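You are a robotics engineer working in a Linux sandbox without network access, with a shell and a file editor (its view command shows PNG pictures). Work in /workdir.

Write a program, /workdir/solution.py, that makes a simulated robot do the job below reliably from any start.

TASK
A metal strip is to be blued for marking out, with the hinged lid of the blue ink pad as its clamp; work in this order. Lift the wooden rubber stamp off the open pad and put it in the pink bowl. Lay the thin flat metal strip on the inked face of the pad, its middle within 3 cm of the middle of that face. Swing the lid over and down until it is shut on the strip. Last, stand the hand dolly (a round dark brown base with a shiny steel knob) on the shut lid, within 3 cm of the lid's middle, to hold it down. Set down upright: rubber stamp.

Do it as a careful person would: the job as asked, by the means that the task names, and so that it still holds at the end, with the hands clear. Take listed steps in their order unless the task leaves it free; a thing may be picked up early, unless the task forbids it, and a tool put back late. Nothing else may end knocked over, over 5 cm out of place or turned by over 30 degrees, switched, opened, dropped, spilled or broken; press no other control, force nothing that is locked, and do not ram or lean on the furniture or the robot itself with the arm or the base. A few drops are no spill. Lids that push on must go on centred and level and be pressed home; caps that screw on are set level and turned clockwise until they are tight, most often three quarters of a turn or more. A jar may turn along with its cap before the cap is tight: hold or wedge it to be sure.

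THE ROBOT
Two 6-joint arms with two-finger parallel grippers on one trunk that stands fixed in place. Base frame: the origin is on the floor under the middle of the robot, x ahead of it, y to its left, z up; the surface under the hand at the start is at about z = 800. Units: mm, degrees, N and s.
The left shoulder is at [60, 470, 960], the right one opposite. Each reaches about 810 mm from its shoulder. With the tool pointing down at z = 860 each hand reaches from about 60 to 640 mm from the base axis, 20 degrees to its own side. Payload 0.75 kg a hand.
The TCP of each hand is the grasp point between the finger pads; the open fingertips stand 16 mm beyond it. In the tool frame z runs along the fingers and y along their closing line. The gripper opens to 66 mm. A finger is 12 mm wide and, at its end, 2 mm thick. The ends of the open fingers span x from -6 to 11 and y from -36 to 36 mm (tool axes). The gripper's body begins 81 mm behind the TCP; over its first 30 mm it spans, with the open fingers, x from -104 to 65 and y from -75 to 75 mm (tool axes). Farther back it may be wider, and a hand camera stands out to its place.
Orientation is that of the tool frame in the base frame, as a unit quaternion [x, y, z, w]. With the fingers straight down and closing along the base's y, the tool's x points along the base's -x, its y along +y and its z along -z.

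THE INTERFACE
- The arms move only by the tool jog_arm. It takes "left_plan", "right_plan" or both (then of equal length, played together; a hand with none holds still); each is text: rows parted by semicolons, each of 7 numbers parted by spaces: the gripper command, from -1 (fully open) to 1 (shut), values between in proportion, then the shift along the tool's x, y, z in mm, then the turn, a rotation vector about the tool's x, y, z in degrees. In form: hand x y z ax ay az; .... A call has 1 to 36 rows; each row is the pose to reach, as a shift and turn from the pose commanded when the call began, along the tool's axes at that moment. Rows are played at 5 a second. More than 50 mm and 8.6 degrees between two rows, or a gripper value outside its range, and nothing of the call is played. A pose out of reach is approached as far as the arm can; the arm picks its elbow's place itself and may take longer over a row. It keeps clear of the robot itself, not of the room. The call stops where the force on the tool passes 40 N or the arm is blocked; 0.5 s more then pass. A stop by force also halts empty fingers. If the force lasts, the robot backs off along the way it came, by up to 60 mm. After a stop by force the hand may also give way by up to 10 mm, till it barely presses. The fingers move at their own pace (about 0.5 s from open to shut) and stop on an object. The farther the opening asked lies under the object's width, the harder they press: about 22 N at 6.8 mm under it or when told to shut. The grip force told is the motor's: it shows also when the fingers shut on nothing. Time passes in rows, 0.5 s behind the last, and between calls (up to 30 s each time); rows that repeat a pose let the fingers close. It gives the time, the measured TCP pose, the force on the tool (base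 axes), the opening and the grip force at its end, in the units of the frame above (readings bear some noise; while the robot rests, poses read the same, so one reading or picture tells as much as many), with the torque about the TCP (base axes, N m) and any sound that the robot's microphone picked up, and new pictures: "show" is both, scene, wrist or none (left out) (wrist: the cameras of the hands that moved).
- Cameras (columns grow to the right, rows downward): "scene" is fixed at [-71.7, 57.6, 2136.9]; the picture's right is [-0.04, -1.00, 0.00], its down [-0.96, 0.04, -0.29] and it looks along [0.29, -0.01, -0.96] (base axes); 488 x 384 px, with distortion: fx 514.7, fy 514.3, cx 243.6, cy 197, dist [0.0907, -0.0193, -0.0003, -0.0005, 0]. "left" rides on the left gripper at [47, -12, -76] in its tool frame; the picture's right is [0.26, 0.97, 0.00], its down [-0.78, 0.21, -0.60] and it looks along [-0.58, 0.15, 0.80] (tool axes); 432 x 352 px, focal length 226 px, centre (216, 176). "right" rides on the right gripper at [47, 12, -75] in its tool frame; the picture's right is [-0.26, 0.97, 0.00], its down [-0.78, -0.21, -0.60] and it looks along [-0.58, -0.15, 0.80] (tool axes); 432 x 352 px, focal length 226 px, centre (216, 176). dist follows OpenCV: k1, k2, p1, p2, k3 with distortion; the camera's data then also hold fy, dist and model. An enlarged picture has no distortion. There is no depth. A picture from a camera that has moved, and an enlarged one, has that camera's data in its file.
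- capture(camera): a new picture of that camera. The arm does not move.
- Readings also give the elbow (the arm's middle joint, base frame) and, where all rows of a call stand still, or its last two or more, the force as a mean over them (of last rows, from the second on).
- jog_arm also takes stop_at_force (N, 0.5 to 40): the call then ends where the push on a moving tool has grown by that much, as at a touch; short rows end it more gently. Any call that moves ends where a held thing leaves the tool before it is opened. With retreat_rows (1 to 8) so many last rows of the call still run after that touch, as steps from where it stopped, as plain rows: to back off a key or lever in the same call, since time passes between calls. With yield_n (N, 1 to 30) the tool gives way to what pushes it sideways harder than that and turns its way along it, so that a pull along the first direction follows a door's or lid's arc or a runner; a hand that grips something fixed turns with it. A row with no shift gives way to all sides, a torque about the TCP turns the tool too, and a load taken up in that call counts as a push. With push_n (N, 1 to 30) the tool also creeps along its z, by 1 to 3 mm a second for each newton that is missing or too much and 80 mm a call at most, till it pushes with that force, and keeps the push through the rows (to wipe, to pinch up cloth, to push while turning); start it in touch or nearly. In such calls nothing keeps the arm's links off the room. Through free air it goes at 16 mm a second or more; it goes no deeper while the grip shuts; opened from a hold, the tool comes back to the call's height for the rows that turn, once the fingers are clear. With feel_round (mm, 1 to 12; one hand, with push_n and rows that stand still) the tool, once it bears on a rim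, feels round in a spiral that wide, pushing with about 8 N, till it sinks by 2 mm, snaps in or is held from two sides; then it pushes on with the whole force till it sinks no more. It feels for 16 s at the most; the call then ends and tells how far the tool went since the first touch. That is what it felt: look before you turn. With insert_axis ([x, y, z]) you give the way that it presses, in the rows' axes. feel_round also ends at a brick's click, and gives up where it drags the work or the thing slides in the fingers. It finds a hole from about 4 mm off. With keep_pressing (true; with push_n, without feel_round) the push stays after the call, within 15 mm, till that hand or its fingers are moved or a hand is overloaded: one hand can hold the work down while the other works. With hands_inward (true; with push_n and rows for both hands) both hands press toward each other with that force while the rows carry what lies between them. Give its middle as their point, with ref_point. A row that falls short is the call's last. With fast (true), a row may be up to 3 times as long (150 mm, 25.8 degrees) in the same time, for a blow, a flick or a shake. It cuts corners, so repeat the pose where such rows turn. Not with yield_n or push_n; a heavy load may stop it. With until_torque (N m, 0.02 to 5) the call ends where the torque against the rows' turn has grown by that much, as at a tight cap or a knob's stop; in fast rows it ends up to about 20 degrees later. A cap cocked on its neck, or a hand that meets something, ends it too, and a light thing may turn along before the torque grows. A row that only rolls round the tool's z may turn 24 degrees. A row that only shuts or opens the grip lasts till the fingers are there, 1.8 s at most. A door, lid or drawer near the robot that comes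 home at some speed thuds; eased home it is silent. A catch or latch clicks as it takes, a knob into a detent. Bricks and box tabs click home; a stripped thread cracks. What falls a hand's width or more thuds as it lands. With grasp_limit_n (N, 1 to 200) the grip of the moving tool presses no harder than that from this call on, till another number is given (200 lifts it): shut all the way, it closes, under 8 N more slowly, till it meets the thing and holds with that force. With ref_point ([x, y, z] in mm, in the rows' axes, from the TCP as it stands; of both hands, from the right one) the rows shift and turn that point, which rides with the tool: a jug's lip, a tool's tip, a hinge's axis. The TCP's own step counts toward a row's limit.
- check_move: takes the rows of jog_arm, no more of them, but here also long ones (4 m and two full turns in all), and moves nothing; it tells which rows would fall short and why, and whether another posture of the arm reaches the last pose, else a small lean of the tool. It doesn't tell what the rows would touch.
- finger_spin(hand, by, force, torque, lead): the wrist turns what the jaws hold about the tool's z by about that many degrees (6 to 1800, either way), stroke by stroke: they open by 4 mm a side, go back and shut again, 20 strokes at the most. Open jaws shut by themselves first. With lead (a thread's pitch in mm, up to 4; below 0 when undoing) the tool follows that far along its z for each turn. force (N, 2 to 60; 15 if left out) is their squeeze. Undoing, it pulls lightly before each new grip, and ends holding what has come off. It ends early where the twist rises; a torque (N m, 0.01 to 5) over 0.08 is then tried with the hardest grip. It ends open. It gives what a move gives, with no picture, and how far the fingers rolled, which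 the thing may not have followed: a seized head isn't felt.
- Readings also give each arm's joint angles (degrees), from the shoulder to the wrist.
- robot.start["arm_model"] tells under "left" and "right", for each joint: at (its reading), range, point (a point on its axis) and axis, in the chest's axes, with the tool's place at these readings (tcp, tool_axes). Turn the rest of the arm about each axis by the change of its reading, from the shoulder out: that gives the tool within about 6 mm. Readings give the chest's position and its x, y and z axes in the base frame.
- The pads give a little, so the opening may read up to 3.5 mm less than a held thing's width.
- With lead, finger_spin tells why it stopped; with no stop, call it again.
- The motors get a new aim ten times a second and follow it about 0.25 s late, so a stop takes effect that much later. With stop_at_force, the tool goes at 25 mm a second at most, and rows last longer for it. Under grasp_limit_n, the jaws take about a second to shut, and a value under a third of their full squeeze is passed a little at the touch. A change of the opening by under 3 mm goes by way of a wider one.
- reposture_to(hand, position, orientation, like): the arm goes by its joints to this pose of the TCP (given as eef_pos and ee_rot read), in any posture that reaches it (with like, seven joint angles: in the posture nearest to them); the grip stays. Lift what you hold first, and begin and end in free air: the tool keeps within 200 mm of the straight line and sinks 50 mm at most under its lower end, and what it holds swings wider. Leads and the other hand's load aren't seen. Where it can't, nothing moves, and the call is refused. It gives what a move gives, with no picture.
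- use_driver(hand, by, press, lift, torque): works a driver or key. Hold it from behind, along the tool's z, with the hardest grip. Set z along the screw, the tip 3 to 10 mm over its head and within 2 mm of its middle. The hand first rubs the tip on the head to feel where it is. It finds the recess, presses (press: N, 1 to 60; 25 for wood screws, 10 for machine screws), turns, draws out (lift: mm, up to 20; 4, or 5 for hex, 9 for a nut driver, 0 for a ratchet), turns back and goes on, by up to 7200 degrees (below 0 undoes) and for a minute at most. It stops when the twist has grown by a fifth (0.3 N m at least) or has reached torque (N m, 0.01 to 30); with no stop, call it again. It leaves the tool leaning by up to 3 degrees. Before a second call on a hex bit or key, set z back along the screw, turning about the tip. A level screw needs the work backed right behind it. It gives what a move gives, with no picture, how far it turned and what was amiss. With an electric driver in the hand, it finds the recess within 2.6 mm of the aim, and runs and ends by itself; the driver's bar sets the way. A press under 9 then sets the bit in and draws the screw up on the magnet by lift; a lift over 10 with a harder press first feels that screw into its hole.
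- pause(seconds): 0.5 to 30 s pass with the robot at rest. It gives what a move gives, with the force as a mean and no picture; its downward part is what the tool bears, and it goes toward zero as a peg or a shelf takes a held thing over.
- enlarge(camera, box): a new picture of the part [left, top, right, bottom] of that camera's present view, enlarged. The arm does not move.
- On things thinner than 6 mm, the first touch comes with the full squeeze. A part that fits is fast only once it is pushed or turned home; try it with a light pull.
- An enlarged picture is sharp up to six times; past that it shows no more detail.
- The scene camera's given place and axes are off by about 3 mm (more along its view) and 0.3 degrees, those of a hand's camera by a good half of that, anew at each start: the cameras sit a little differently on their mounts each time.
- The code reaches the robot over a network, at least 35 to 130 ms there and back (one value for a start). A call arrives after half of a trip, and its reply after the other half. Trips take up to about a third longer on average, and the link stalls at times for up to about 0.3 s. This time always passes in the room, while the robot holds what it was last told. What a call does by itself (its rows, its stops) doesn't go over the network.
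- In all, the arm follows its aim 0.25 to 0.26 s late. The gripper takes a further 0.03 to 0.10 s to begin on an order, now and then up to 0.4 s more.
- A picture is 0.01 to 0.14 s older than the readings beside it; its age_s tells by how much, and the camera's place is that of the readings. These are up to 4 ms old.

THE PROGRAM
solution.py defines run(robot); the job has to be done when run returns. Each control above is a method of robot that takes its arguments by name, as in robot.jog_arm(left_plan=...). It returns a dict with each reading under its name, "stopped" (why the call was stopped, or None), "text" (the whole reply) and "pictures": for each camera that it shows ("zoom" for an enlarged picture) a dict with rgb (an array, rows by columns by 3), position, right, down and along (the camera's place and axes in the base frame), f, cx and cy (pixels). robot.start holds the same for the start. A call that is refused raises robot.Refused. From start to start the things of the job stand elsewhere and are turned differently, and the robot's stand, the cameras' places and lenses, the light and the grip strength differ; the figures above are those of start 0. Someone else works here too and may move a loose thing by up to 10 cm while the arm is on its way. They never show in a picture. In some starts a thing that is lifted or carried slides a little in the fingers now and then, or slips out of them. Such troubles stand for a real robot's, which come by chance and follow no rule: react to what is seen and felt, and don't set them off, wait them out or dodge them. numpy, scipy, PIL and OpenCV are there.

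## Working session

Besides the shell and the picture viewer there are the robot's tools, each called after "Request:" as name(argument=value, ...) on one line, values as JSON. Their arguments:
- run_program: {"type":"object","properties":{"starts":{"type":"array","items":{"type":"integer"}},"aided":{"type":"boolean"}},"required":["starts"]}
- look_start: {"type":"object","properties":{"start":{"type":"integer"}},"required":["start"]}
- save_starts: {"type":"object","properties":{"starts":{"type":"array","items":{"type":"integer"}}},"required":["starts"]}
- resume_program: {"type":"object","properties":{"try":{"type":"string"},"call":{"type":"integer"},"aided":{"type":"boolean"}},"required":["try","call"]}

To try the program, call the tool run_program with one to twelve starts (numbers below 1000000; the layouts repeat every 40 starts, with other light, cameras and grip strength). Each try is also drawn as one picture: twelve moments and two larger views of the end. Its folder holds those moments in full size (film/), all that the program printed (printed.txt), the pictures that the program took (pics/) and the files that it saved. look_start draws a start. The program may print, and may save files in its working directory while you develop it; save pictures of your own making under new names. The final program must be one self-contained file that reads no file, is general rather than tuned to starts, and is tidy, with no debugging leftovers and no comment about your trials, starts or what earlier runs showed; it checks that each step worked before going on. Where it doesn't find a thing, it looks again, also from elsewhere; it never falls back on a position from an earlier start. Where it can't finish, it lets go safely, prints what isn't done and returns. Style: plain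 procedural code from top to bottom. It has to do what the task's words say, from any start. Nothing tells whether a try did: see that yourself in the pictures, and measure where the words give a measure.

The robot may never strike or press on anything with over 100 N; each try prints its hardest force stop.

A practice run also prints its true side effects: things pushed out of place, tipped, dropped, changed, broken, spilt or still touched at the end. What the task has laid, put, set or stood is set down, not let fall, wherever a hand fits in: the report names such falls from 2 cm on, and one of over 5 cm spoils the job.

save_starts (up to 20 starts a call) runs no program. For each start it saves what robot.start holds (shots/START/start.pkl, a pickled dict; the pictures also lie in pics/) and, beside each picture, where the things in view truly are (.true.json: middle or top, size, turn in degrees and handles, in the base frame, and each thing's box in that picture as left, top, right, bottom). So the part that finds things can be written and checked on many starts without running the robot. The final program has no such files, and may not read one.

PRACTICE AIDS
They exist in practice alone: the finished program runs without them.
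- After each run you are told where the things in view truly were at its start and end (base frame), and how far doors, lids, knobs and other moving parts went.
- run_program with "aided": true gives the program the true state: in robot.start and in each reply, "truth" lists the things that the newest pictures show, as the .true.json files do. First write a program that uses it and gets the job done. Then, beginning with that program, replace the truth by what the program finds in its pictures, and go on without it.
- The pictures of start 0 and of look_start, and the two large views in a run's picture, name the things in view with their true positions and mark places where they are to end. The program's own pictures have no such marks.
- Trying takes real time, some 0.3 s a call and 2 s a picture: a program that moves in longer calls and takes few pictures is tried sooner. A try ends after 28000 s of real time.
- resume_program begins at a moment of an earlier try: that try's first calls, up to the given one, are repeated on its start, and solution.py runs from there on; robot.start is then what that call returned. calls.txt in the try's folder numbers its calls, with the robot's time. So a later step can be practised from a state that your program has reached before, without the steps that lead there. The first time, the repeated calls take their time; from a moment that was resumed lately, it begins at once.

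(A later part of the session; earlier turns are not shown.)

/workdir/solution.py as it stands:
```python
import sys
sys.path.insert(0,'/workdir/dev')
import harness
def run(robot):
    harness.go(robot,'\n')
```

```bash
cd /workdir && cat dev/build.py && python dev/build.py dev/final_v4.py && cat src/1_vision.py
```

```text
import ast,glob,re,sys
src=''.join(open(f).read() for f in sorted(glob.glob('/workdir/src/[1-9]*.py')))
lines=[l for l in src.split('\n') if not l.strip().startswith('note(')]
src='\n'.join(lines)
tree=ast.parse(src)
out=sys.argv[1] if len(sys.argv)>1 else '/workdir/solution.py'
open(out,'w').write(src)
for i,l in enumerate(lines,1):
    if len(l)>120: print('long',i,len(l),l.strip()[:60])
    if 'note(' in l or 'TRUTH' in l: print('debug',i,l)
names=[n for n in ast.walk(tree) if isinstance(n,ast.Name)]
loaded={n.id for n in names if isinstance(n.ctx,ast.Load)}
for n in tree.body:
    if isinstance(n,ast.FunctionDef):
        if n.name not in loaded and n.name!='run': print('unused function',n.name)
        st={m.id for m in ast.walk(n) if isinstance(m,ast.Name) and isinstance(m.ctx,ast.Store)}|{a.arg for a in n.args.args}
        ld={m.id for m in ast.walk(n) if isinstance(m,ast.Name) and isinstance(m.ctx,ast.Load)}
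        for v in st-ld-{'_'}: print('unused local',n.name,v)
    elif isinstance(n,ast.Assign):
        for m in ast.walk(n):
            if isinstance(m,ast.Name) and isinstance(m.ctx,ast.Store) and m.id not in loaded: print('unused global',m.id)
import builtins
defined={n.name for n in ast.walk(tree) if isinstance(n,ast.FunctionDef)}|{n.id for n in names if isinstance(n.ctx,ast.Store)}|{a.arg for a in ast.walk(tree) if isinstance(a,ast.arg)}|{(a.asname or a.name) for a in ast.walk(tree) if isinstance(a,ast.alias)}|{h.name for h in ast.walk(tree) if isinstance(h,ast.ExceptHandler)}
print('undefined',loaded-defined-set(dir(builtins)))
print(len(lines),'lines')
undefined set()
1506 lines
"""Blue a metal strip in the ink pad: stamp into the bowl, strip onto the pad, lid shut, dolly on top.

The scene camera finds the things and maps the table's grain. The hand cameras are located on
that map, which tells where the soft arms truly are. Units are mm, degrees and N, in the base frame.
"""
from contextlib import suppress

import cv2
import numpy as np
from scipy.optimize import least_squares
from scipy.spatial import ConvexHull
from scipy.spatial.transform import Rotation

TABLE = 800.0
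UP = np.array([0.0, 0.0, 1.0])
MAP_CORNER, MAP_SIZE, WORK_SIZE = (120, -480), (760, 1000), (660, 1000)


# ---------------------------------------------------------------- shapes

def turn(vector):
    """Rotation matrix of a rotation vector in degrees."""
    return Rotation.from_rotvec(np.asarray(vector, float), degrees=True).as_matrix()


def turn_of(matrix):
    return Rotation.from_matrix(matrix).as_rotvec(degrees=True)


def unit(vector):
    return vector / (np.linalg.norm(vector) + 1e-9)


def swing_to(start, end):
    """The shortest turn from one direction to another, as a rotation vector."""
    return unit(np.cross(start, end)) * np.degrees(np.arccos(np.clip(unit(start) @ unit(end), -1, 1)))


def tilt_of(thing):
    return np.linalg.norm(swing_to(thing["R"][:, 2], UP))


def heading(vector):
    return np.degrees(np.arctan2(vector[1], vector[0]))


def flat_distance(a, b):
    return float(np.hypot(a[0] - b[0], a[1] - b[1]))


def box(xs, ys, zs):
    return np.array([[x, y, z] for x in xs for y in ys for z in zs], float)


def slab(xs, ys, zs):
    """A box with points all over its top and bottom, so that it keeps its shape when a part is cut off."""
    return box(np.linspace(*xs, 7), np.linspace(*ys, 9), zs)


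def turned(*profile):
    """Points of a convex body of revolution, from (radius, height) pairs."""
    a = np.radians(np.arange(0, 360, 15))
    return np.vstack([np.c_[r * np.cos(a), r * np.sin(a), np.full(len(a), z)] for r, z in profile])


# Each thing is a list of convex parts (the colours that it may show, points); its origin is the middle of its foot.
SHAPES = {
    "stamp": [("orange steel", box((-14, 14), (-30, 30), (4, 19.5))),
              ("orange", turned((8.5, 19.5), (6.5, 36))),
              ("orange", turned((6.5, 36), (8, 48))),
              ("orange", turned((8, 48), (13, 56.5), (14.5, 63), (13, 69.5), (9.3, 74.3), (5, 76.7), (0, 77.5)))],
    "dolly": [("brown", turned((30, 0), (30, 14), (26, 18))),
              ("brown", turned((13, 18), (13, 38))),
              ("steel wood", turned((13, 38), (18, 46), (18, 53), (12, 61), (0, 63)))],
    "strip": [("steel", box((-8, 8), (-25, 25), (2.8, 3)))],
    "bowl": [("pink steel", turned((48, 0), (84, 56)))],
    "pad": [("blue", slab((-33.5, 33.5), (-52.5, 52.5), (11, 13))),
            ("dark", slab((-35.5, 37), (-54.5, 54.5), (0, 11)))],
}
RUBBER = box((-13, 13), (-29, 29), (0, 4))
GRIP_POINT = {"stamp": UP * 62, "dolly": UP * 49, "strip": UP * 0, "bowl": UP * 0, "pad": UP * 0}
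HIDDEN_BY = {"stamp": ("black", "pink"), "dolly": ("black",), "strip": ("black", "blue", "brown"),
             "bowl": ("black", "orange", "blue"), "pad": ("orange", "steel", "black", "brown")}
# Turns from upright in which a thing lies on a level surface, and some in which it may lean on something.
LYING = {"stamp": ([0, 90, 0], [110, 0, 0]), "dolly": ([0, 109, 0],)}
LEANING = {"stamp": ([0, 30, 0], [0, 75, 0], [22, 0, 0], [90, 0, 0]), "dolly": ([0, 20, 0], [0, 90, 0])}
HINGE = np.array([37.0, 0.0, 11.0])
LID_LENGTH, LID_THICK, TAB_LENGTH = 73.0, 8.0, 6.0
LID = [slab((-LID_LENGTH, 0), (-54, 54), (0, LID_THICK)),
       box((-LID_LENGTH - TAB_LENGTH, -LID_LENGTH), (-13, 13), (LID_THICK - 3, LID_THICK))]


def make_thing(kind, place, axes=np.eye(3), lid=0.0, leaning=False):
    return {"kind": kind, "p": np.array(place, float), "R": axes, "lid": lid, "leaning": leaning}


def on_lid(pad, points, angle=None):
    """Base coordinates of points given from the hinge, in the axes of the shut lid."""
    swing = turn([0, pad["lid"] if angle is None else angle, 0])
    return pad["p"] + (HINGE + np.asarray(points, float) @ swing.T) @ pad["R"].T


def parts_of(thing):
    parts = [(colour, thing["p"] + points @ thing["R"].T) for colour, points in SHAPES[thing["kind"]]]
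    if thing["kind"] == "pad":
        parts += [("dark", on_lid(thing, points)) for points in LID]
    if thing["kind"] == "stamp" and thing["R"][2, 2] < 0.5:
        parts += [("dark", thing["p"] + RUBBER @ thing["R"].T)]
    return parts


def points_of(thing):
    return np.vstack([points for _, points in parts_of(thing)] + [thing["p"]])


def resting(thing, height):
    """The thing, raised or lowered until its lowest point is at this height."""
    return dict(thing, p=thing["p"] + UP * (height - points_of(thing)[:, 2].min()))


# ---------------------------------------------------------------- pictures

# Mean and spread of (log brightness, log red/green, log blue/green), relative to the table's wood.
COLOURS = {
    "wood": ((-0.10, 0.00, 0.00), (0.45, 0.035, 0.04)),
    "blue": ((-1.05, -0.35, 0.80), (0.45, 0.12, 0.22)),
    "brown": ((-1.10, 0.15, 0.06), (0.35, 0.07, 0.08)),
    "orange": ((-0.20, 0.10, -0.16), (0.40, 0.05, 0.06)),
    "pink": ((0.25, 0.04, 0.22), (0.30, 0.07, 0.045)),
    "steel": ((0.20, -0.15, 0.20), (0.45, 0.04, 0.06)),
    "black": ((-1.45, -0.14, 0.20), (0.35, 0.09, 0.12)),
}


def make_view(picture, tint=None):
    """A picture's camera, its colours relative to the wood, and each pixel's colour class."""
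    logs = np.log(cv2.GaussianBlur(picture["rgb"].astype(np.float32), (0, 0), 0.7) + 6)
    tone = np.dstack([logs[..., 1], logs[..., 0] - logs[..., 1], logs[..., 2] - logs[..., 1]])
    woody = (tone[..., 0] > 4.1) & (tone[..., 1] > 0.08) & (tone[..., 1] < 0.45) & (tone[..., 2] < -0.13)
    if tint is not None:
        woody &= np.linalg.norm(tone[..., 1:] - tint, axis=-1) < 0.08
    if woody.sum() > 300:
        wood = np.median(tone[woody], axis=0)
    else:
        wood = np.r_[4.9, (0.2, -0.29) if tint is None else tint]
    tone = (tone - wood).astype(np.float32)
    odds = {name: (1 + (((tone - np.float32(mean)) / np.float32(spread)) ** 2).sum(-1) / 8) ** -5.5
            for name, (mean, spread) in COLOURS.items()}
    total = sum(odds.values()) + 1e-7
    odds["dark"] = odds["blue"] + odds["black"] + odds["brown"]
    axes = np.array([picture["right"], picture["down"], picture["along"]], float).T
    return {"p": np.array(picture["position"], float), "R": Rotation.from_matrix(axes).as_matrix(),
            "f": np.array([picture["f"], picture.get("fy", picture["f"])]),
            "centre": np.array([picture["cx"], picture["cy"]]) - 0.5, "dist": picture.get("dist"),
            "rgb": picture["rgb"], "tone": tone, "tint": wood[1:], "fingers": [], "located": True,
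            "is": {name: value / total for name, value in odds.items()}}


def project(view, points):
    """Pixels of base points; those behind the camera land far outside the picture."""
    local = (points - view["p"]) @ view["R"]
    xy = np.where(local[..., 2:] > 5, local[..., :2] / np.maximum(local[..., 2:], 5), 20.0)
    if view["dist"] is not None:
        k1, k2, p1, p2, k3 = view["dist"]
        x, y = xy[..., 0], xy[..., 1]
        r2 = np.minimum(x * x + y * y, 1.0)
        tangential = np.stack([2 * p1 * x * y + p2 * (r2 + 2 * x * x), p1 * (r2 + 2 * y * y) + 2 * p2 * x * y], -1)
        xy = xy * (1 + r2 * (k1 + r2 * (k2 + r2 * k3)))[..., None] + tangential
    return xy * view["f"] + view["centre"]


def sample(image, pixels):
    return cv2.remap(image, pixels.astype(np.float32), None, cv2.INTER_LINEAR)


def in_picture(view, pixels, margin=0):
    size = np.array(view["rgb"].shape[1::-1])
    return ((pixels >= margin) & (pixels <= size - 1 - margin)).all(-1)


def in_sight(view, points):
    """Which points lie in the picture and are not behind the fingers."""
    rays = (points - view["p"]) @ view["R"]
    seen = in_picture(view, project(view, points), 3)
    for planes in view["fingers"]:
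        slope = rays @ planes[:, :3].T + 1e-9
        cut = -planes[:, 3] / slope
        seen &= np.where(slope < 0, cut, 0).max(1) > np.where(slope > 0, cut, 1).min(1).clip(None, 1)
    return seen


def level_grid(corner, size, step, height):
    x, y = np.meshgrid(corner[0] + np.arange(0, size[0], step), corner[1] + np.arange(0, size[1], step))
    return np.dstack([x, y, np.full(x.shape, float(height))])


# ---------------------------------------------------------------- finding things

def outline(view, thing):
    """Points along the thing's outline: base points, outward normals in the picture, and part numbers."""
    hulls = []
    for number, (colour, points) in enumerate(parts_of(thing)):
        depth = np.linalg.norm(points.mean(0) - view["p"])
        points = points[in_picture(view, project(view, points), -600)]
        if len(points) > 3:
            pixels = project(view, points)
            order = cv2.convexHull(pixels.astype(np.float32), returnPoints=False).ravel()
            sides = np.roll(pixels[order], -1, 0) - pixels[order]
            lengths = np.linalg.norm(sides, axis=1) + 1e-9
            hulls.append({"number": number, "colour": colour.split()[0], "depth": depth, "corners": points[order],
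                          "pixels": pixels[order], "lengths": lengths,
                          "normals": np.c_[sides[:, 1], -sides[:, 0]] / lengths[:, None]})
    spacing = np.clip(sum(hull["lengths"].sum() for hull in hulls) / 200, 1.5, 6)
    result = [(np.zeros((0, 3)), np.zeros((0, 2)), np.zeros(0, int))]
    for hull in hulls:
        ends = np.cumsum(hull["lengths"])
        along = np.arange(spacing / 2, ends[-1], spacing)
        side = np.searchsorted(ends, along)
        share = ((ends[side] - along) / hull["lengths"][side])[:, None]
        points = hull["corners"][side] * share + np.roll(hull["corners"], -1, 0)[side] * (1 - share)
        seen = np.ones(len(points), bool)
        beyond = project(view, points) + hull["normals"][side]
        for other in hulls:
            if other is not hull and (other["colour"] == hull["colour"] or other["depth"] < hull["depth"]):
                seen &= ((beyond[:, None] - other["pixels"]) * other["normals"]).sum(-1).max(1) > 0
        result.append((points[seen], hull["normals"][side][seen], np.full(seen.sum(), hull["number"])))
    return [np.concatenate(column) for column in zip(*result)]


def edges_near(view, thing, reach):
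    """For each outline point in the picture, the best edge within reach (pixels) of it."""
    points, normals, part = outline(view, thing)
    pixels = project(view, points)
    keep = in_sight(view, points)
    if keep.sum() < 8:
        return None
    points, normals, part, pixels = points[keep], normals[keep], part[keep], pixels[keep]
    steps = np.arange(-reach - 3, reach + 3.25, 0.5)
    lines = pixels[:, None] + steps[:, None] * normals[:, None]
    tone = sample(view["tone"], lines) / np.float32([0.35, 0.1, 0.1])
    change = np.linalg.norm(tone[:, 8:-4] - tone[:, 4:-8], axis=-1)
    border = np.zeros_like(change)
    for i, (colours, _) in enumerate(parts_of(thing)):
        shown = [sample(view["is"][colour], lines[part == i]) for colour in colours.split() if i in part]
        for own, worth in [(sum(shown), 1.0), (shown[0], 0.5)] if shown else ():
            inner, outer = (own[:, :-12] + own[:, 2:-10]) / 2, (own[:, 12:] + own[:, 10:-2]) / 2
            border[part == i] = np.maximum(border[part == i], inner * (1 - outer) * worth)
    strength = change / (change + 0.7) * np.sqrt(border)
    offsets = steps[6:-6]
    best = np.argmax(strength * (change + 0.1) ** 0.5 * np.exp(-0.5 * (offsets / (reach + 1)) ** 2), axis=1)
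    hidden = sum(sample(view["is"][colour], lines[:, :1])[:, 0] for colour in HIDDEN_BY[thing["kind"]])
    return {"points": points, "normals": normals, "part": part, "offset": offsets[best],
            "strength": strength[np.arange(len(best)), best], "hidden": hidden,
            "framed": keep.sum() / min(len(keep), 200), "around": lines[:, -1:]}


def silhouette(view, thing):
    mask = np.zeros(view["rgb"].shape[:2], np.uint8)
    for _, points in parts_of(thing):
        cv2.fillConvexPoly(mask, cv2.convexHull(project(view, points).round().astype(np.int32)), 1)
    return mask > 0


def match_of(view, thing):
    """How well the picture bears out the thing's pose, from 0 to 1."""
    edges = edges_near(view, thing, 1)
    if edges is None:
        return 0.0
    on_edge = np.minimum(edges["strength"] / 0.5, 1)
    counts = 1 - edges["hidden"] * (1 - on_edge)
    shown = min(1.0, counts.mean() * edges["framed"])
    match = on_edge.sum() / (counts.sum() + 1e-6) * (0.75 + 0.25 * shown)
    match *= min(1.0, shown / (0.25 if view["fingers"] else 0.5))
    if thing["kind"] == "strip":
        beside = sum(sample(view["is"][colour], edges["around"]) for colour in ("wood", "blue", "pink", "brown"))
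        inside = project(view, thing["p"] + slab((-5, 5), (-22, 22), (3, 3)) @ thing["R"].T)[None]
        bare = sum(sample(view["is"][colour], inside) for colour in ("wood", "blue"))
        match *= min(1.0, beside.mean() / 0.7) * min(1.0, 1.15 - 1.15 * bare.mean())
    if thing["kind"] == "stamp" and not view["fingers"]:
        covered = silhouette(view, thing)
        near = cv2.dilate(covered.astype(np.uint8), np.ones((3, 3)), iterations=int(covered.sum() ** 0.5 / 4)) > 0
        filled = sum(view["is"][colour][covered] for colour in ("orange", "steel", "blue", "brown"))
        beside = view["is"]["orange"][near & ~covered]
        match *= min(1.0, 1.15 * filled.sum() / (covered.sum() + 1))
        match *= min(1.0, 1.25 - beside.sum() / (covered.sum() + 1))
    if thing["kind"] == "pad" and not view["fingers"]:
        blue = view["is"]["blue"] > 0.6
        covered = cv2.dilate(silhouette(view, thing).astype(np.uint8), np.ones((3, 3))) > 0
        near = silhouette(view, make_thing("pad", thing["p"], thing["R"] * [3, 2, 1]))
        match *= min(1.0, (blue & covered).sum() / (covered.sum() + 1) / 0.3)
        match *= ((blue & covered).sum() / ((blue & (near | covered)).sum() + 1)) ** 2
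    return float(match)


def fit(view, thing, slack, reaches=(8, 5, 3, 2, 2)):
    """Move the thing's outline onto the picture's edges, and rate the match.

    slack tells how far x, y, z, the turns about them and the lid's angle may be off.
    """
    slack = np.maximum(np.array(slack, float), 1e-3)
    thing, moved = dict(thing), np.zeros(7)
    for reach in reaches:
        edges = edges_near(view, thing, reach)
        if edges is None:
            break
        points, offsets = edges["points"], edges["offset"]
        pivot = thing["R"] @ GRIP_POINT[thing["kind"]]
        swing = np.cross(thing["R"][:, 1], np.radians(points - on_lid(thing, [0, 0, 0])))
        motions = np.array([*np.broadcast_to(np.eye(3)[:, None], (3, *points.shape)),
                            *[np.cross(axis, np.radians(points - thing["p"] - pivot)) for axis in np.eye(3)],
                            swing * (edges["part"] > 1)[:, None]])
        slopes = ((project(view, points + motions) - project(view, points)) * edges["normals"]).sum(-1).T
        step = np.zeros(7)
        for _ in range(4):
            weight = edges["strength"] ** 2 / (1 + ((offsets - slopes @ step) / (0.35 * reach)) ** 2) / reach
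            step = np.linalg.solve(slopes.T @ (slopes * weight[:, None]) + np.diag(slack ** -2.0),
                                   slopes.T @ (weight * offsets) - moved / slack ** 2)
        moved += step
        thing["p"] = thing["p"] + step[:3] + pivot - turn(step[3:6]) @ pivot
        thing["R"] = turn(step[3:6]) @ thing["R"]
        thing["lid"] = float(np.clip(thing["lid"] + step[6], 0, 170))
    return dict(thing, match=match_of(view, thing))


def spots(view, colour, height, radius, count):
    """The places on the table over which, at this height, a patch of this colour and size stands out most."""
    grid = level_grid(MAP_CORNER, WORK_SIZE, 3, TABLE + height)
    shown = sample(view["is"][colour], project(view, grid))
    patch, around = (cv2.GaussianBlur(shown, (0, 0), radius / part, borderType=cv2.BORDER_CONSTANT) for part in (6, 2))
    response = patch - around
    peaks = np.argwhere((response >= cv2.dilate(response, np.ones((9, 9)))) & (response > 0.04))
    peaks = sorted(map(tuple, peaks), key=lambda peak: -response[peak])
    return [grid[peak] - UP * height for peak in peaks[:count]]


def upright_guesses(view, kind):
    """Poses in which a thing of this kind might stand in the view."""
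    if kind == "bowl":
        return [make_thing(kind, place) for place in spots(view, "pink", 50, 90, 3)]
    if kind == "dolly":
        return [make_thing(kind, place) for place in spots(view, "brown", 15, 40, 4) + spots(view, "steel", 52, 18, 8)]
    if kind == "pad":
        return [make_thing(kind, place - turn(UP * yaw)[:, 0] * back, turn(UP * yaw), lid)
                for place in spots(view, "blue", 25, 80, 1) for yaw in range(0, 360, 20)
                for lid, back in ((0, 0), (60, 0), (120, 15), (120, 30), (165, 37))]
    places = spots(view, "steel", 3, 16, 14) if kind == "strip" else spots(view, "orange", 30, 28, 3)
    return [make_thing(kind, place, turn(UP * yaw)) for place in places for yaw in range(0, 180, 30)]


def toppled_guesses(view, kind, leaning):
    """Poses in which a thing of this kind might lie or lean in the view."""
    colour, heights = ("orange", (25, 55)) if kind == "stamp" else ("brown", (10,))
    poses = [turn(UP * yaw) @ turn(fall) for yaw in range(0, 360, 30) for fall in (LEANING if leaning else LYING)[kind]]
    return [resting(make_thing(kind, place - R[:, 2] * height, R, leaning=leaning), TABLE)
            for place in spots(view, colour, 20, 28, 2) for R in poses for height in heights]


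def slack_of(thing, shift, rise=0.0):
    """How a thing is free to differ from a guess: in few ways, if it rests on a level surface."""
    if thing["leaning"]:
        return [shift, shift, 5, 6, 6, shift, 0]
    round_thing = thing["kind"] in ("bowl", "dolly") and tilt_of(thing) < 10
    return [shift, shift, rise, 0, 0, 0 if round_thing else shift, shift if thing["kind"] == "pad" else 0]


def best_fit(view, guesses):
    found = sorted((fit(view, guess, slack_of(guess, 30), (10, 6, 3)) for guess in guesses),
                   key=lambda thing: -thing["match"])
    return max((fit(view, thing, slack_of(thing, 10), (3, 2, 2)) for thing in found[:4]),
               key=lambda thing: thing["match"], default={"match": 0.0})


def askew(thing):
    return thing["leaning"] or tilt_of(thing) > 10


def merit(thing):
    """The thing's match, less a little if it is askew: such poses are freer, and fit by chance more often."""
    return thing["match"] - 0.06 * askew(thing)


def search(view, kind, before=None, fell=False):
    """The best match for a thing of this kind anywhere in the view.

    A shut pad looks alike from both ends, so it is taken to face roughly as it did before.
    """
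    best = best_fit(view, [guess for guess in upright_guesses(view, kind)
                           if kind != "pad" or not before or guess["R"][:, 0] @ before["R"][:, 0] > 0.5])
    for leaning in (False, True):
        if kind in LYING and best["match"] < (0.94 if fell else 0.8):
            toppled = best_fit(view, toppled_guesses(view, kind, leaning))
            if toppled["match"] and merit(toppled) > best["match"] and tilt_of(toppled) > 12:
                best = toppled
    return best


# ---------------------------------------------------------------- locating a hand camera

MAP_GRID = level_grid(MAP_CORNER, MAP_SIZE, 1, TABLE)


def grain_seen(view):
    """The table's grain as the view shows it, on the map's grid, and where that is valid."""
    bare = (view["is"]["wood"] > 0.3).astype(np.uint8)
    bare = cv2.erode(cv2.morphologyEx(bare, cv2.MORPH_CLOSE, np.ones((7, 7))), np.ones((7, 7)))
    pixels = project(view, MAP_GRID)
    rays = MAP_GRID - view["p"]
    sharp = (rays ** 2).sum(-1) / np.abs(rays[..., 2]) < 3.3 * view["f"][0]
    valid = (sample(bare.astype(np.float32), pixels) > 0.99) & sharp
    level = np.log(sample(view["rgb"].astype(np.float32).sum(-1), pixels) + 10)
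    weight = valid.astype(np.float32)
    fine, coarse = (cv2.GaussianBlur(level * weight, (0, 0), width) / (cv2.GaussianBlur(weight, (0, 0), width) + 1e-3)
                    for width in (1, 4))
    return np.clip(fine - coarse, -0.12, 0.12) * weight, valid


def match_patches(grain_map, view, reach):
    """Table points as the view places them, where the map has them, and how sure each axis is."""
    grain, valid = grain_seen(view)
    half, seen, mapped, sure = 18, [], [], []
    usable = (cv2.blur(np.float32(valid), (37, 37)) > 0.65) & (cv2.blur(np.float32(grain_map != 0), (37, 37)) > 0.5)
    edge = half + reach
    for y, x in np.argwhere(usable[edge:-edge:12, edge:-edge:12]) * 12 + edge:
        score = cv2.matchTemplate(grain_map[y - edge:y + edge + 1, x - edge:x + edge + 1],
                                  grain[y - half:y + half + 1, x - half:x + half + 1], cv2.TM_CCORR_NORMED)
        _, top, _, (i, j) = cv2.minMaxLoc(score)
        if top > 0.4 and 0 < min(i, j) and max(i, j) < 2 * reach:
            before = np.array([score[j, i - 1], score[j - 1, i]])
            after = np.array([score[j, i + 1], score[j + 1, i]])
            bend = 2 * top - before - after + 1e-6
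            seen.append(MAP_GRID[y, x])
            mapped.append(MAP_GRID[y, x, :2] + [i - reach, j - reach] + (after - before) / (2 * bend))
            sure.append(np.minimum(np.sqrt(bend / 0.1), 1))
    return np.array(seen), np.array(mapped), np.array(sure)


def softened(misses, scale):
    """Misses reshaped so that those far over the scale count little in a sum of squares."""
    return np.sign(misses) * scale * np.sqrt(np.log1p((misses / scale) ** 2))


def locate_camera(grain_map, view):
    """The view with its camera moved to where its grain fits the map, or None."""
    moved = np.zeros(6)
    located = view
    for reach, scales in ((28, (10, 4, 2)), (8, (1.5, 0.5)), (4, (1.0, 0.5))):
        seen, mapped, sure = match_patches(grain_map, located, reach)
        if len(seen) < 15:
            return None
        rays = (seen - located["p"]) @ located["R"]

        def misses(change):
            place, way = view["p"] + change[:3], rays @ (turn(change[3:]) @ view["R"]).T
            return ((place + way * (TABLE - place[2]) / way[:, 2:])[:, :2] - mapped) * sure

        for scale in scales:
            prior = 1 / np.array([6, 6, 6, 2, 2, 2])
            moved = least_squares(lambda change: np.r_[softened(misses(change).ravel(), scale), change * prior],
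                                  moved).x
        located = dict(view, p=view["p"] + moved[:3], R=turn(moved[3:]) @ view["R"])
        agree = np.linalg.norm(misses(moved), axis=1) < 0.7
    trusted = agree.sum() >= 25 and agree.mean() > 0.6
    plausible = np.linalg.norm(moved[:3]) < 30 and np.linalg.norm(moved[3:]) < 9
    return dict(located, support=int(agree.sum())) if trusted and plausible else None
```

```bash
cd /workdir && grep -v "^  locate" runs/055_start250/debug.txt | sed -n 14,50p | cut -c1-170; cat dev/x_drop.py
```

```text
  sight bowl [-0.5 -0.8  0.5] [-0. -0.  0.] 0.8
  touch True [ 1.1  1.6 -0.8] tilt 0.7
  scene pad [452.  -20.9 800. ] -0.1 120.01 1.0
  scene bowl [ 653.5 -173.9  800. ] 0.0 0.0 0.94
  scene stamp [ 653.7 -174.5  804. ] 156.0 0.0 0.99
  scene strip [453.3 216.8 800. ] -0.1 0.0 1.0
  scene dolly [ 294.  -105.3  800. ] -0.0 0.0 0.89
STEP strip 1 clock 43.2
pick strip left 25.0 z [ -0.  -20.8 -97.8] 16.0 42.0 [452.  -20.9 813. ]
  sight strip [-0.2  0.6  0.4] [ 0. -0. -0.] 1.0
  sight strip [ 0.1 -0.2 -0.6] [ 0.   0.  -0.2] 1.0
  miss [-0.1 -0.6 -0.7]
  width 14.7 33.3
  hold [ 4.5  1.  19.2] [ 1.5 -0.  -0.4] 0.91 14.7
  hold [ 5.7  0.7 19.5] [-1.5  0.1  0.6] 0.92 14.7
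  sight pad [ 0.5 -1.2 -1.3] [-0.   0.   1.5] 0.86 120.01 119.01
!! stopped 55 stopped in row 1 (left hand): the held thing left the tool; the commanded pose is now the measured one
  touch True [-0.9 -1.   5.3] tilt 6.1
  scene pad [452.  -20.9 800. ] -0.1 120.07 1.0
  scene bowl [ 653.5 -173.9  800. ] -0.0 0.0 0.94
  scene stamp [ 653.7 -174.6  804. ] -23.9 0.0 0.98
  scene strip [453.1 -24.5 813. ] 38.0 0.0 1.0
  scene dolly [ 293.9 -105.4  800. ] -0.0 0.0 0.91
STEP strip 2 clock 81.0
pick strip left 24.0 z [ 21. -27. -94.] 16.0 42.0 [452.  -20.9 813. ]
  sight strip [-0.8  0.8  1.6] [ 0.  -0.   0.2] 1.0
  sight strip [-0.  -0.2 -0.6] [0.  0.  0.2] 1.0
  miss [ 0.1 -1.9  2.5]
  width 14.9 33.0
  hold [ 2.6  1.1 19.2] [-0.8  0.6 -0.8] 0.92 14.9
  hold [ 3.   1.2 19.3] [-0.6 -0.5  0.4] 0.91 14.9
  sight pad [ 9.4  5.2 -0.5] [ 0.  -0.   0.2] 0.88 120.07 123.17
  touch True [ 3.8 -0.3  0.9] tilt 0.2
  scene pad [461.  -12.1 800. ] -0.6 123.85 1.0
  scene bowl [ 653.5 -173.8  800. ] -0.0 0.0 0.94
  scene stamp [ 653.6 -174.5  804. ] 156.1 0.0 0.99
  scene strip [460.7 -13.6 813. ] 20.9 0.0 1.0
# practice only: let the thing go at a chosen share of its first carry
import os,re
_n=int(re.search(r'start(\d+)',os.getcwd()).group(1))
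_rng=np.random.default_rng(_n)
_drop={k:_rng.uniform(*r) for k,r in DROPS.items()}
_armed=[None]
_carry,_jog=carry_to,jog
def carry_to(rig,hand,goal,pad):
    k=rig[hand]['held']['kind']
    _armed[0]=_drop.pop(k,None)
    r=_carry(rig,hand,goal,pad); _armed[0]=None
    return r
def jog(rig,hand,rows,**o):
    if _armed[0] is None: return _jog(rig,hand,rows,**o)
    f,_armed[0]=_armed[0],None
    k=max(1,int(round(f*len(rows)))); w=min(66,rig['now'][hand+'_width']+30)
    rows=(rows+[rows[-1]]*2)[:min(36,k+2)]
    rows=[(w if i>=k else a,b,c) for i,(a,b,c) in enumerate(rows)]
    kind=rig[hand]['held']['kind']
    _jog(rig,hand,rows); _jog(rig,hand,[(w,np.zeros(3),np.zeros(3))]*3)
    p,R=tool_pose(rig,hand)
    _jog(rig,hand,[(w,np.array([0,0,-40.]),np.zeros(3)),(w,np.array([0,0,-60.]),np.zeros(3))]+[(0.0,np.array([0,0,-60.]),np.zeros(3))]*4)
    print('DROP',kind,round(f,2),np.round(p),TRUTH(kind))
    return False
```

```bash
cd /workdir && python dev/build.py && cmp solution.py dev/final_v4.py && rm -rf dev/src_v7 && cp -r src dev/src_v7 && echo built
```

```text
undefined set()
1506 lines
built
```

Request:
run_program(starts=[276,277,278,279,280,281,282,283,284,285,286,287])

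```text
start 276: the program ran to its end; ended at 174 s after 137 calls; force stops 0; side effects: none; picture: runs/056_start276/film.png
truly, at the start (base frame, mm): rubber stamp middle [284.0, 50.0, 851.0], turned -90.0 degrees; pink bowl top [477.0, -93.0, 804.0], turned -166.0 degrees; aluminium offcut middle [369.0, 253.0, 801.0], turned -90.0 degrees; ink pad middle [294.0, 50.0, 806.0], turned -90.0 degrees; ink pad lid middle [355.0, 50.0, 841.0], turned to 120.6 degrees (shut 0.0, open 170.0); hand dolly middle [246.0, -111.0, 831.0], turned 89.0 degrees; pink bowl middle [477.0, -93.0, 828.0], turned -166.0 degrees; wood chip middle [444.0, 220.0, 802.0], turned -90.0 degrees
truly, at the end (base frame, mm): rubber stamp middle [478.0, -94.0, 842.0], turned -114.0 degrees; pink bowl top [478.0, -92.0, 804.0], turned -166.0 degrees; ink pad middle [293.0, 48.0, 806.0], turned -90.0 degrees; ink pad lid middle [292.0, 48.0, 817.0], turned to 0.7 degrees (shut 0.0, open 170.0); hand dolly middle [296.0, 50.0, 850.0], turned 93.0 degrees; wood chip middle [444.0, 220.0, 802.0], turned -90.0 degrees; large loaf tin set middle [645.0, -500.0, 855.0], turned -90.0 degrees
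truly, parts that move: ink pad lid turns from 0 (shut) to 170 (open) degrees: 120.6 at the start, 0.4 to 121.6 on the way, 0.7 at the end

start 277: the program ran to its end; ended at 171 s after 127 calls; force stops 0; side effects: none; picture: runs/056_start277/film.png
truly, at the start (base frame, mm): rubber stamp middle [350.0, 50.0, 851.0], turned -90.0 degrees; pink bowl top [539.0, -90.0, 804.0], turned -60.0 degrees; aluminium offcut middle [403.0, 261.0, 801.0], turned -90.0 degrees; ink pad middle [360.0, 50.0, 806.0], turned -90.0 degrees; ink pad lid middle [421.0, 50.0, 841.0], turned to 120.6 degrees (shut 0.0, open 170.0); hand dolly middle [285.0, -124.0, 831.0], turned 33.0 degrees; pink bowl middle [539.0, -90.0, 828.0], turned -60.0 degrees; wood chip middle [510.0, 220.0, 802.0], turned -90.0 degrees
truly, at the end (base frame, mm): rubber stamp middle [538.0, -89.0, 842.0], turned -108.0 degrees; pink bowl top [540.0, -90.0, 804.0], turned -60.0 degrees; ink pad middle [357.0, 49.0, 806.0], turned -90.0 degrees; ink pad lid middle [356.0, 49.0, 817.0], turned to 0.7 degrees (shut 0.0, open 170.0); hand dolly middle [356.0, 51.0, 850.0], turned 36.0 degrees; wood chip middle [510.0, 220.0, 802.0], turned -90.0 degrees
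truly, parts that move: ink pad lid turns from 0 (shut) to 170 (open) degrees: 120.6 at the start, 0.4 to 121.3 on the way, 0.7 at the end

start 278: the program ran to its end; ended at 203 s after 154 calls; force stops 0; side effects: none; picture: runs/056_start278/film.png
truly, at the start (base frame, mm): rubber stamp middle [550.0, 50.0, 851.0], turned -90.0 degrees; pink bowl top [701.0, -159.0, 804.0], turned -157.0 degrees; aluminium offcut middle [492.0, 117.0, 801.0], turned -90.0 degrees; ink pad middle [560.0, 50.0, 806.0], turned -90.0 degrees; ink pad lid middle [621.0, 50.0, 841.0], turned to 120.6 degrees (shut 0.0, open 170.0); hand dolly middle [405.0, -159.0, 831.0], turned -49.0 degrees; wood chip middle [710.0, 220.0, 802.0], turned -90.0 degrees
truly, at the end (base frame, mm): rubber stamp middle [703.0, -159.0, 842.0], turned -111.0 degrees; pink bowl top [701.0, -159.0, 804.0], turned -157.0 degrees; ink pad lid middle [557.0, 51.0, 817.0], turned to 0.6 degrees (shut 0.0, open 170.0); hand dolly middle [561.0, 47.0, 850.0], turned -35.0 degrees
truly, parts that move: ink pad lid turns from 0 (shut) to 170 (open) degrees: 120.6 at the start, 0.5 to 123.6 on the way, 0.6 at the end

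start 279: the program ran to its end; ended at 169 s after 128 calls; force stops 0; side effects: none; picture: runs/056_start279/film.png
truly, at the start (base frame, mm): rubber stamp middle [377.0, 0.0, 851.0], turned -90.0 degrees; pink bowl top [579.0, -126.0, 804.0], turned 83.0 degrees; aluminium offcut middle [282.0, 165.0, 801.0], turned -90.0 degrees; ink pad middle [387.0, 0.0, 806.0], turned -90.0 degrees; ink pad lid middle [448.0, 0.0, 841.0], turned to 120.6 degrees (shut 0.0, open 170.0); hand dolly middle [304.0, -184.0, 831.0], turned 26.0 degrees; wood chip middle [537.0, 170.0, 802.0], turned -90.0 degrees; pink bowl middle [579.0, -126.0, 828.0], turned 83.0 degrees
truly, at the end (base frame, mm): rubber stamp middle [574.0, -124.0, 842.0], turned -111.0 degrees; pink bowl top [578.0, -127.0, 804.0], turned 84.0 degrees; ink pad middle [388.0, 3.0, 806.0], turned -90.0 degrees; ink pad lid middle [387.0, 3.0, 817.0], turned to 0.6 degrees (shut 0.0, open 170.0); hand dolly middle [387.0, 5.0, 850.0], turned 31.0 degrees
truly, parts that move: ink pad lid turns from 0 (shut) to 170 (open) degrees: 120.6 at the start, 0.2 to 121 on the way, 0.6 at the end

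start 280: the program ran to its end; ended at 175 s after 134 calls; force stops 0; side effects: none; picture: runs/056_start280/film.png
truly, at the start (base frame, mm): rubber stamp middle [390.0, 107.0, 851.0], turned -90.0 degrees; pink bowl top [531.0, -192.0, 804.0], turned 115.0 degrees; aluminium offcut middle [311.0, 246.0, 801.0], turned -90.0 degrees; ink pad middle [400.0, 107.0, 806.0], turned -90.0 degrees; ink pad lid middle [461.0, 107.0, 841.0], turned to 120.6 degrees (shut 0.0, open 170.0); hand dolly middle [286.0, 45.0, 831.0], turned 48.0 degrees; pink bowl middle [531.0, -192.0, 828.0], turned 115.0 degrees; wood chip middle [550.0, 277.0, 802.0], turned -90.0 degrees
truly, at the end (base frame, mm): rubber stamp middle [533.0, -191.0, 842.0], turned -120.0 degrees; pink bowl top [532.0, -191.0, 804.0], turned 116.0 degrees; ink pad lid middle [399.0, 105.0, 817.0], turned to 0.6 degrees (shut 0.0, open 170.0); hand dolly middle [404.0, 105.0, 850.0], turned 63.0 degrees; wood chip middle [550.0, 277.0, 802.0], turned -90.0 degrees
truly, parts that move: ink pad lid turns from 0 (shut) to 170 (open) degrees: 120.6 at the start, 0.3 to 123.6 on the way, 0.6 at the end

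start 281: the program ran to its end; ended at 169 s after 129 calls; force stops 0; side effects: none; picture: runs/056_start281/film.png
truly, at the start (base frame, mm): rubber stamp middle [490.0, 113.0, 851.0], turned -90.0 degrees; pink bowl top [675.0, -192.0, 804.0], turned -113.0 degrees; aluminium offcut middle [499.0, 324.0, 801.0], turned -90.0 degrees; ink pad middle [500.0, 113.0, 806.0], turned -90.0 degrees; ink pad lid middle [561.0, 113.0, 841.0], turned to 120.6 degrees (shut 0.0, open 170.0); hand dolly middle [324.0, 5.0, 831.0], turned -7.0 degrees; pink bowl middle [675.0, -192.0, 828.0], turned -113.0 degrees; wood chip middle [650.0, 283.0, 802.0], turned -90.0 degrees
truly, at the end (base frame, mm): rubber stamp middle [677.0, -192.0, 842.0], turned -139.0 degrees; pink bowl top [675.0, -192.0, 804.0], turned -113.0 degrees; ink pad middle [495.0, 111.0, 806.0], turned -90.0 degrees; ink pad lid middle [494.0, 111.0, 817.0], turned to 0.7 degrees (shut 0.0, open 170.0); hand dolly middle [496.0, 110.0, 850.0], turned 13.0 degrees
truly, parts that move: ink pad lid turns from 0 (shut) to 170 (open) degrees: 120.6 at the start, 0.4 to 124 on the way, 0.7 at the end

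start 282: the program ran to its end; ended at 171 s after 132 calls; force stops 0; side effects: none; picture: runs/056_start282/film.png
truly, at the start (base frame, mm): rubber stamp middle [561.0, -50.0, 851.0], turned -90.0 degrees; pink bowl top [699.0, -232.0, 804.0], turned 154.0 degrees; aluminium offcut middle [582.0, 106.0, 801.0], turned -90.0 degrees; ink pad middle [571.0, -50.0, 806.0], turned -90.0 degrees; ink pad lid middle [632.0, -50.0, 841.0], turned to 120.6 degrees (shut 0.0, open 170.0); hand dolly middle [353.0, -182.0, 831.0], turned -114.0 degrees; pink bowl middle [699.0, -232.0, 828.0], turned 154.0 degrees
truly, at the end (base frame, mm): rubber stamp middle [702.0, -232.0, 842.0], turned -111.0 degrees; aluminium offcut middle [574.0, -56.0, 814.0], turned -48.0 degrees; ink pad middle [568.0, -55.0, 806.0], turned -91.0 degrees; ink pad lid middle [567.0, -55.0, 817.0], turned to 0.7 degrees (shut 0.0, open 170.0); hand dolly middle [566.0, -56.0, 850.0], turned -119.0 degrees
truly, parts that move: ink pad lid turns from 0 (shut) to 170 (open) degrees: 120.6 at the start, 0.2 to 123 on the way, 0.7 at the end

start 283: the program ran to its end; ended at 185 s after 139 calls; force stops 0; side effects: none; picture: runs/056_start283/film.png
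truly, at the start (base frame, mm): rubber stamp middle [341.0, 100.0, 851.0], turned -90.0 degrees; pink bowl top [514.0, -37.0, 804.0], turned 56.0 degrees; aluminium offcut middle [471.0, 213.0, 801.0], turned -90.0 degrees; ink pad middle [351.0, 100.0, 806.0], turned -90.0 degrees; ink pad lid middle [412.0, 100.0, 841.0], turned to 120.6 degrees (shut 0.0, open 170.0); hand dolly middle [303.0, -28.0, 831.0], turned -83.0 degrees; pink bowl middle [514.0, -37.0, 828.0], turned 56.0 degrees; wood chip middle [501.0, 270.0, 802.0], turned -90.0 degrees
truly, at the end (base frame, mm): rubber stamp middle [513.0, -36.0, 842.0], turned -108.0 degrees; pink bowl top [516.0, -38.0, 804.0], turned 57.0 degrees; ink pad middle [348.0, 100.0, 806.0], turned -90.0 degrees; ink pad lid middle [347.0, 100.0, 817.0], turned to 0.6 degrees (shut 0.0, open 170.0); hand dolly middle [347.0, 99.0, 850.0], turned -73.0 degrees; wood chip middle [501.0, 270.0, 802.0], turned -90.0 degrees
truly, parts that move: ink pad lid turns from 0 (shut) to 170 (open) degrees: 120.6 at the start, 0.5 to 122.1 on the way, 0.6 at the end

start 284: the program ran to its end; ended at 177 s after 128 calls; force stops 0; side effects: none; picture: runs/056_start284/film.png
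truly, at the start (base frame, mm): rubber stamp middle [512.0, 50.0, 851.0], turned -90.0 degrees; pink bowl top [707.0, -167.0, 804.0], turned 111.0 degrees; aluminium offcut middle [444.0, 232.0, 801.0], turned -90.0 degrees; ink pad middle [522.0, 50.0, 806.0], turned -90.0 degrees; ink pad lid middle [583.0, 50.0, 841.0], turned to 120.6 degrees (shut 0.0, open 170.0); hand dolly middle [392.0, -214.0, 831.0], turned -28.0 degrees; wood chip middle [672.0, 220.0, 802.0], turned -90.0 degrees; pink bowl middle [707.0, -167.0, 828.0], turned 111.0 degrees
truly, at the end (base frame, mm): rubber stamp middle [709.0, -165.0, 842.0], turned -110.0 degrees; pink bowl top [707.0, -167.0, 804.0], turned 111.0 degrees; ink pad middle [518.0, 51.0, 806.0], turned -90.0 degrees; ink pad lid middle [518.0, 51.0, 817.0], turned to 0.6 degrees (shut 0.0, open 170.0); hand dolly middle [516.0, 53.0, 850.0], turned -38.0 degrees
truly, parts that move: ink pad lid turns from 0 (shut) to 170 (open) degrees: 120.6 at the start, 0.2 to 121.9 on the way, 0.6 at the end

start 285: the program ran to its end; ended at 227 s after 160 calls; force stops 0; side effects: none; picture: runs/056_start285/film.png
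truly, at the start (base frame, mm): rubber stamp middle [490.0, 161.0, 851.0], turned -90.0 degrees; pink bowl top [614.0, -70.0, 804.0], turned 0.0 degrees; aluminium offcut middle [580.0, 303.0, 801.0], turned -90.0 degrees; ink pad middle [500.0, 161.0, 806.0], turned -90.0 degrees; ink pad lid middle [561.0, 161.0, 841.0], turned to 120.6 degrees (shut 0.0, open 170.0); hand dolly middle [380.0, -41.0, 831.0], turned 87.0 degrees; pink bowl middle [614.0, -70.0, 828.0], turned 0.0 degrees
truly, at the end (base frame, mm): rubber stamp middle [611.0, -69.0, 842.0], turned -132.0 degrees; ink pad middle [501.0, 161.0, 806.0], turned -90.0 degrees; ink pad lid middle [500.0, 161.0, 817.0], turned to 0.6 degrees (shut 0.0, open 170.0); hand dolly middle [501.0, 159.0, 850.0], turned 110.0 degrees
truly, parts that move: ink pad lid turns from 0 (shut) to 170 (open) degrees: 120.6 at the start, 0.4 to 122.4 on the way, 0.6 at the end

start 286: the program ran to its end; ended at 214 s after 154 calls; force stops 0; side effects: none; picture: runs/056_start286/film.png
truly, at the start (base frame, mm): rubber stamp middle [624.0, 150.0, 851.0], turned -90.0 degrees; pink bowl top [595.0, -77.0, 804.0], turned -78.0 degrees; aluminium offcut middle [623.0, 285.0, 801.0], turned -90.0 degrees; ink pad middle [634.0, 150.0, 806.0], turned -90.0 degrees; ink pad lid middle [695.0, 150.0, 841.0], turned to 120.6 degrees (shut 0.0, open 170.0); hand dolly middle [478.0, 138.0, 831.0], turned 27.0 degrees; pink bowl middle [595.0, -77.0, 828.0], turned -78.0 degrees
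truly, at the end (base frame, mm): rubber stamp middle [591.0, -74.0, 842.0], turned -129.0 degrees; ink pad middle [623.0, 149.0, 806.0], turned -89.0 degrees; ink pad lid middle [622.0, 149.0, 817.0], turned to 0.7 degrees (shut 0.0, open 170.0); hand dolly middle [620.0, 150.0, 850.0], turned 37.0 degrees
truly, parts that move: ink pad lid turns from 0 (shut) to 170 (open) degrees: 120.6 at the start, 0.2 to 122 on the way, 0.7 at the end

start 287: the program ran to its end; ended at 182 s after 143 calls; force stops 0; side effects: none; picture: runs/056_start287/film.png
truly, at the start (base frame, mm): rubber stamp middle [440.0, 62.0, 851.0], turned -90.0 degrees; pink bowl top [656.0, -114.0, 804.0], turned 23.0 degrees; aluminium offcut middle [409.0, 240.0, 801.0], turned -90.0 degrees; ink pad middle [450.0, 62.0, 806.0], turned -90.0 degrees; ink pad lid middle [511.0, 62.0, 841.0], turned to 120.6 degrees (shut 0.0, open 170.0); hand dolly middle [313.0, 55.0, 831.0], turned 180.0 degrees; wood chip middle [600.0, 232.0, 802.0], turned -90.0 degrees
truly, at the end (base frame, mm): rubber stamp middle [658.0, -113.0, 842.0], turned -114.0 degrees; ink pad middle [449.0, 65.0, 806.0], turned -90.0 degrees; ink pad lid middle [448.0, 65.0, 817.0], turned to 0.6 degrees (shut 0.0, open 170.0); hand dolly middle [451.0, 67.0, 850.0], turned -167.0 degrees
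truly, parts that move: ink pad lid turns from 0 (shut) to 170 (open) degrees: 120.6 at the start, 0.2 to 121.4 on the way, 0.6 at the end
```

```bash
cd /workdir && cat dev/chk.py && python dev/chk.py 056; cat runs/056*/printed.txt | head; ls runs/056_start285
```

```text
# last open-lid close view of each run, and the last one, cropped at the pad
exec(open('dev/rp.py').read())
from multiprocessing import Pool
def pic(f):
    j=json.load(open(f[:-4]+'.json')); j['rgb']=cv2.imread(f)[:,:,::-1].copy(); return j
def one(d):
    fs=sorted(glob.glob(d+'/pics/*.png')); pairs=[(a,b) for a,b in zip(fs,fs[1:]) if 'scene' in a and 'zoom' in b]
    first=search(make_view(pic(pairs[0][0])),'pad'); out=None
    for a,b in pairs[::-1]:
        w=make_view(pic(a)); z=make_view(pic(b),w['tint']); t=search(w,'pad',first); t=fit(z,t,slack_of(t,10))
        if t['lid']>70 and t['match']>0.8:
            s=search(z,'strip'); s=fit(z,resting(s,813),slack_of(s,10))
            im=draw(z,scale=1,crop=(t['p']+UP*13,170,170),gamma=0.8); cv2.putText(im,d[-3:],(3,14),0,0.5,(255,255,255),1)
            return d,round(t['lid']),((s['p']-t['p'])@t['R'])[:2],round(s['match'],2),im
D=sorted(sum((glob.glob(f'runs/{a}_*') for a in sys.argv[1:]),[]))
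with Pool(2) as p: R=p.map(one,D)
for r in R: print(*r[:4], '|', open(r[0]+'/printed.txt').read().strip()[:200])
montage([r[4] for r in R],6)
runs/056_start276 84 [1.2 2.4] 1.0 | 
runs/056_start277 86 [6.  2.4] 0.93 | 
runs/056_start278 88 [ 1.6 -3. ] 1.0 | 
runs/056_start279 84 [-1.7 -5.9] 1.0 | 
runs/056_start280 90 [-3.   1.1] 1.0 | 
runs/056_start281 91 [1.3 0.2] 1.0 | 
runs/056_start282 90 [ 6.1 -1. ] 1.0 | 
runs/056_start283 92 [0.8 0.7] 1.0 | 
runs/056_start284 85 [ 1.5 -3.7] 1.0 | 
runs/056_start285 87 [-0.7 -1.5] 1.0 | 
runs/056_start286 87 [ 4.6 -1. ] 1.0 | 
runs/056_start287 121 [-3.5 -2.7] 1.0 | 
calls.txt
film
film.png
pics
printed.txt
solution.py
```

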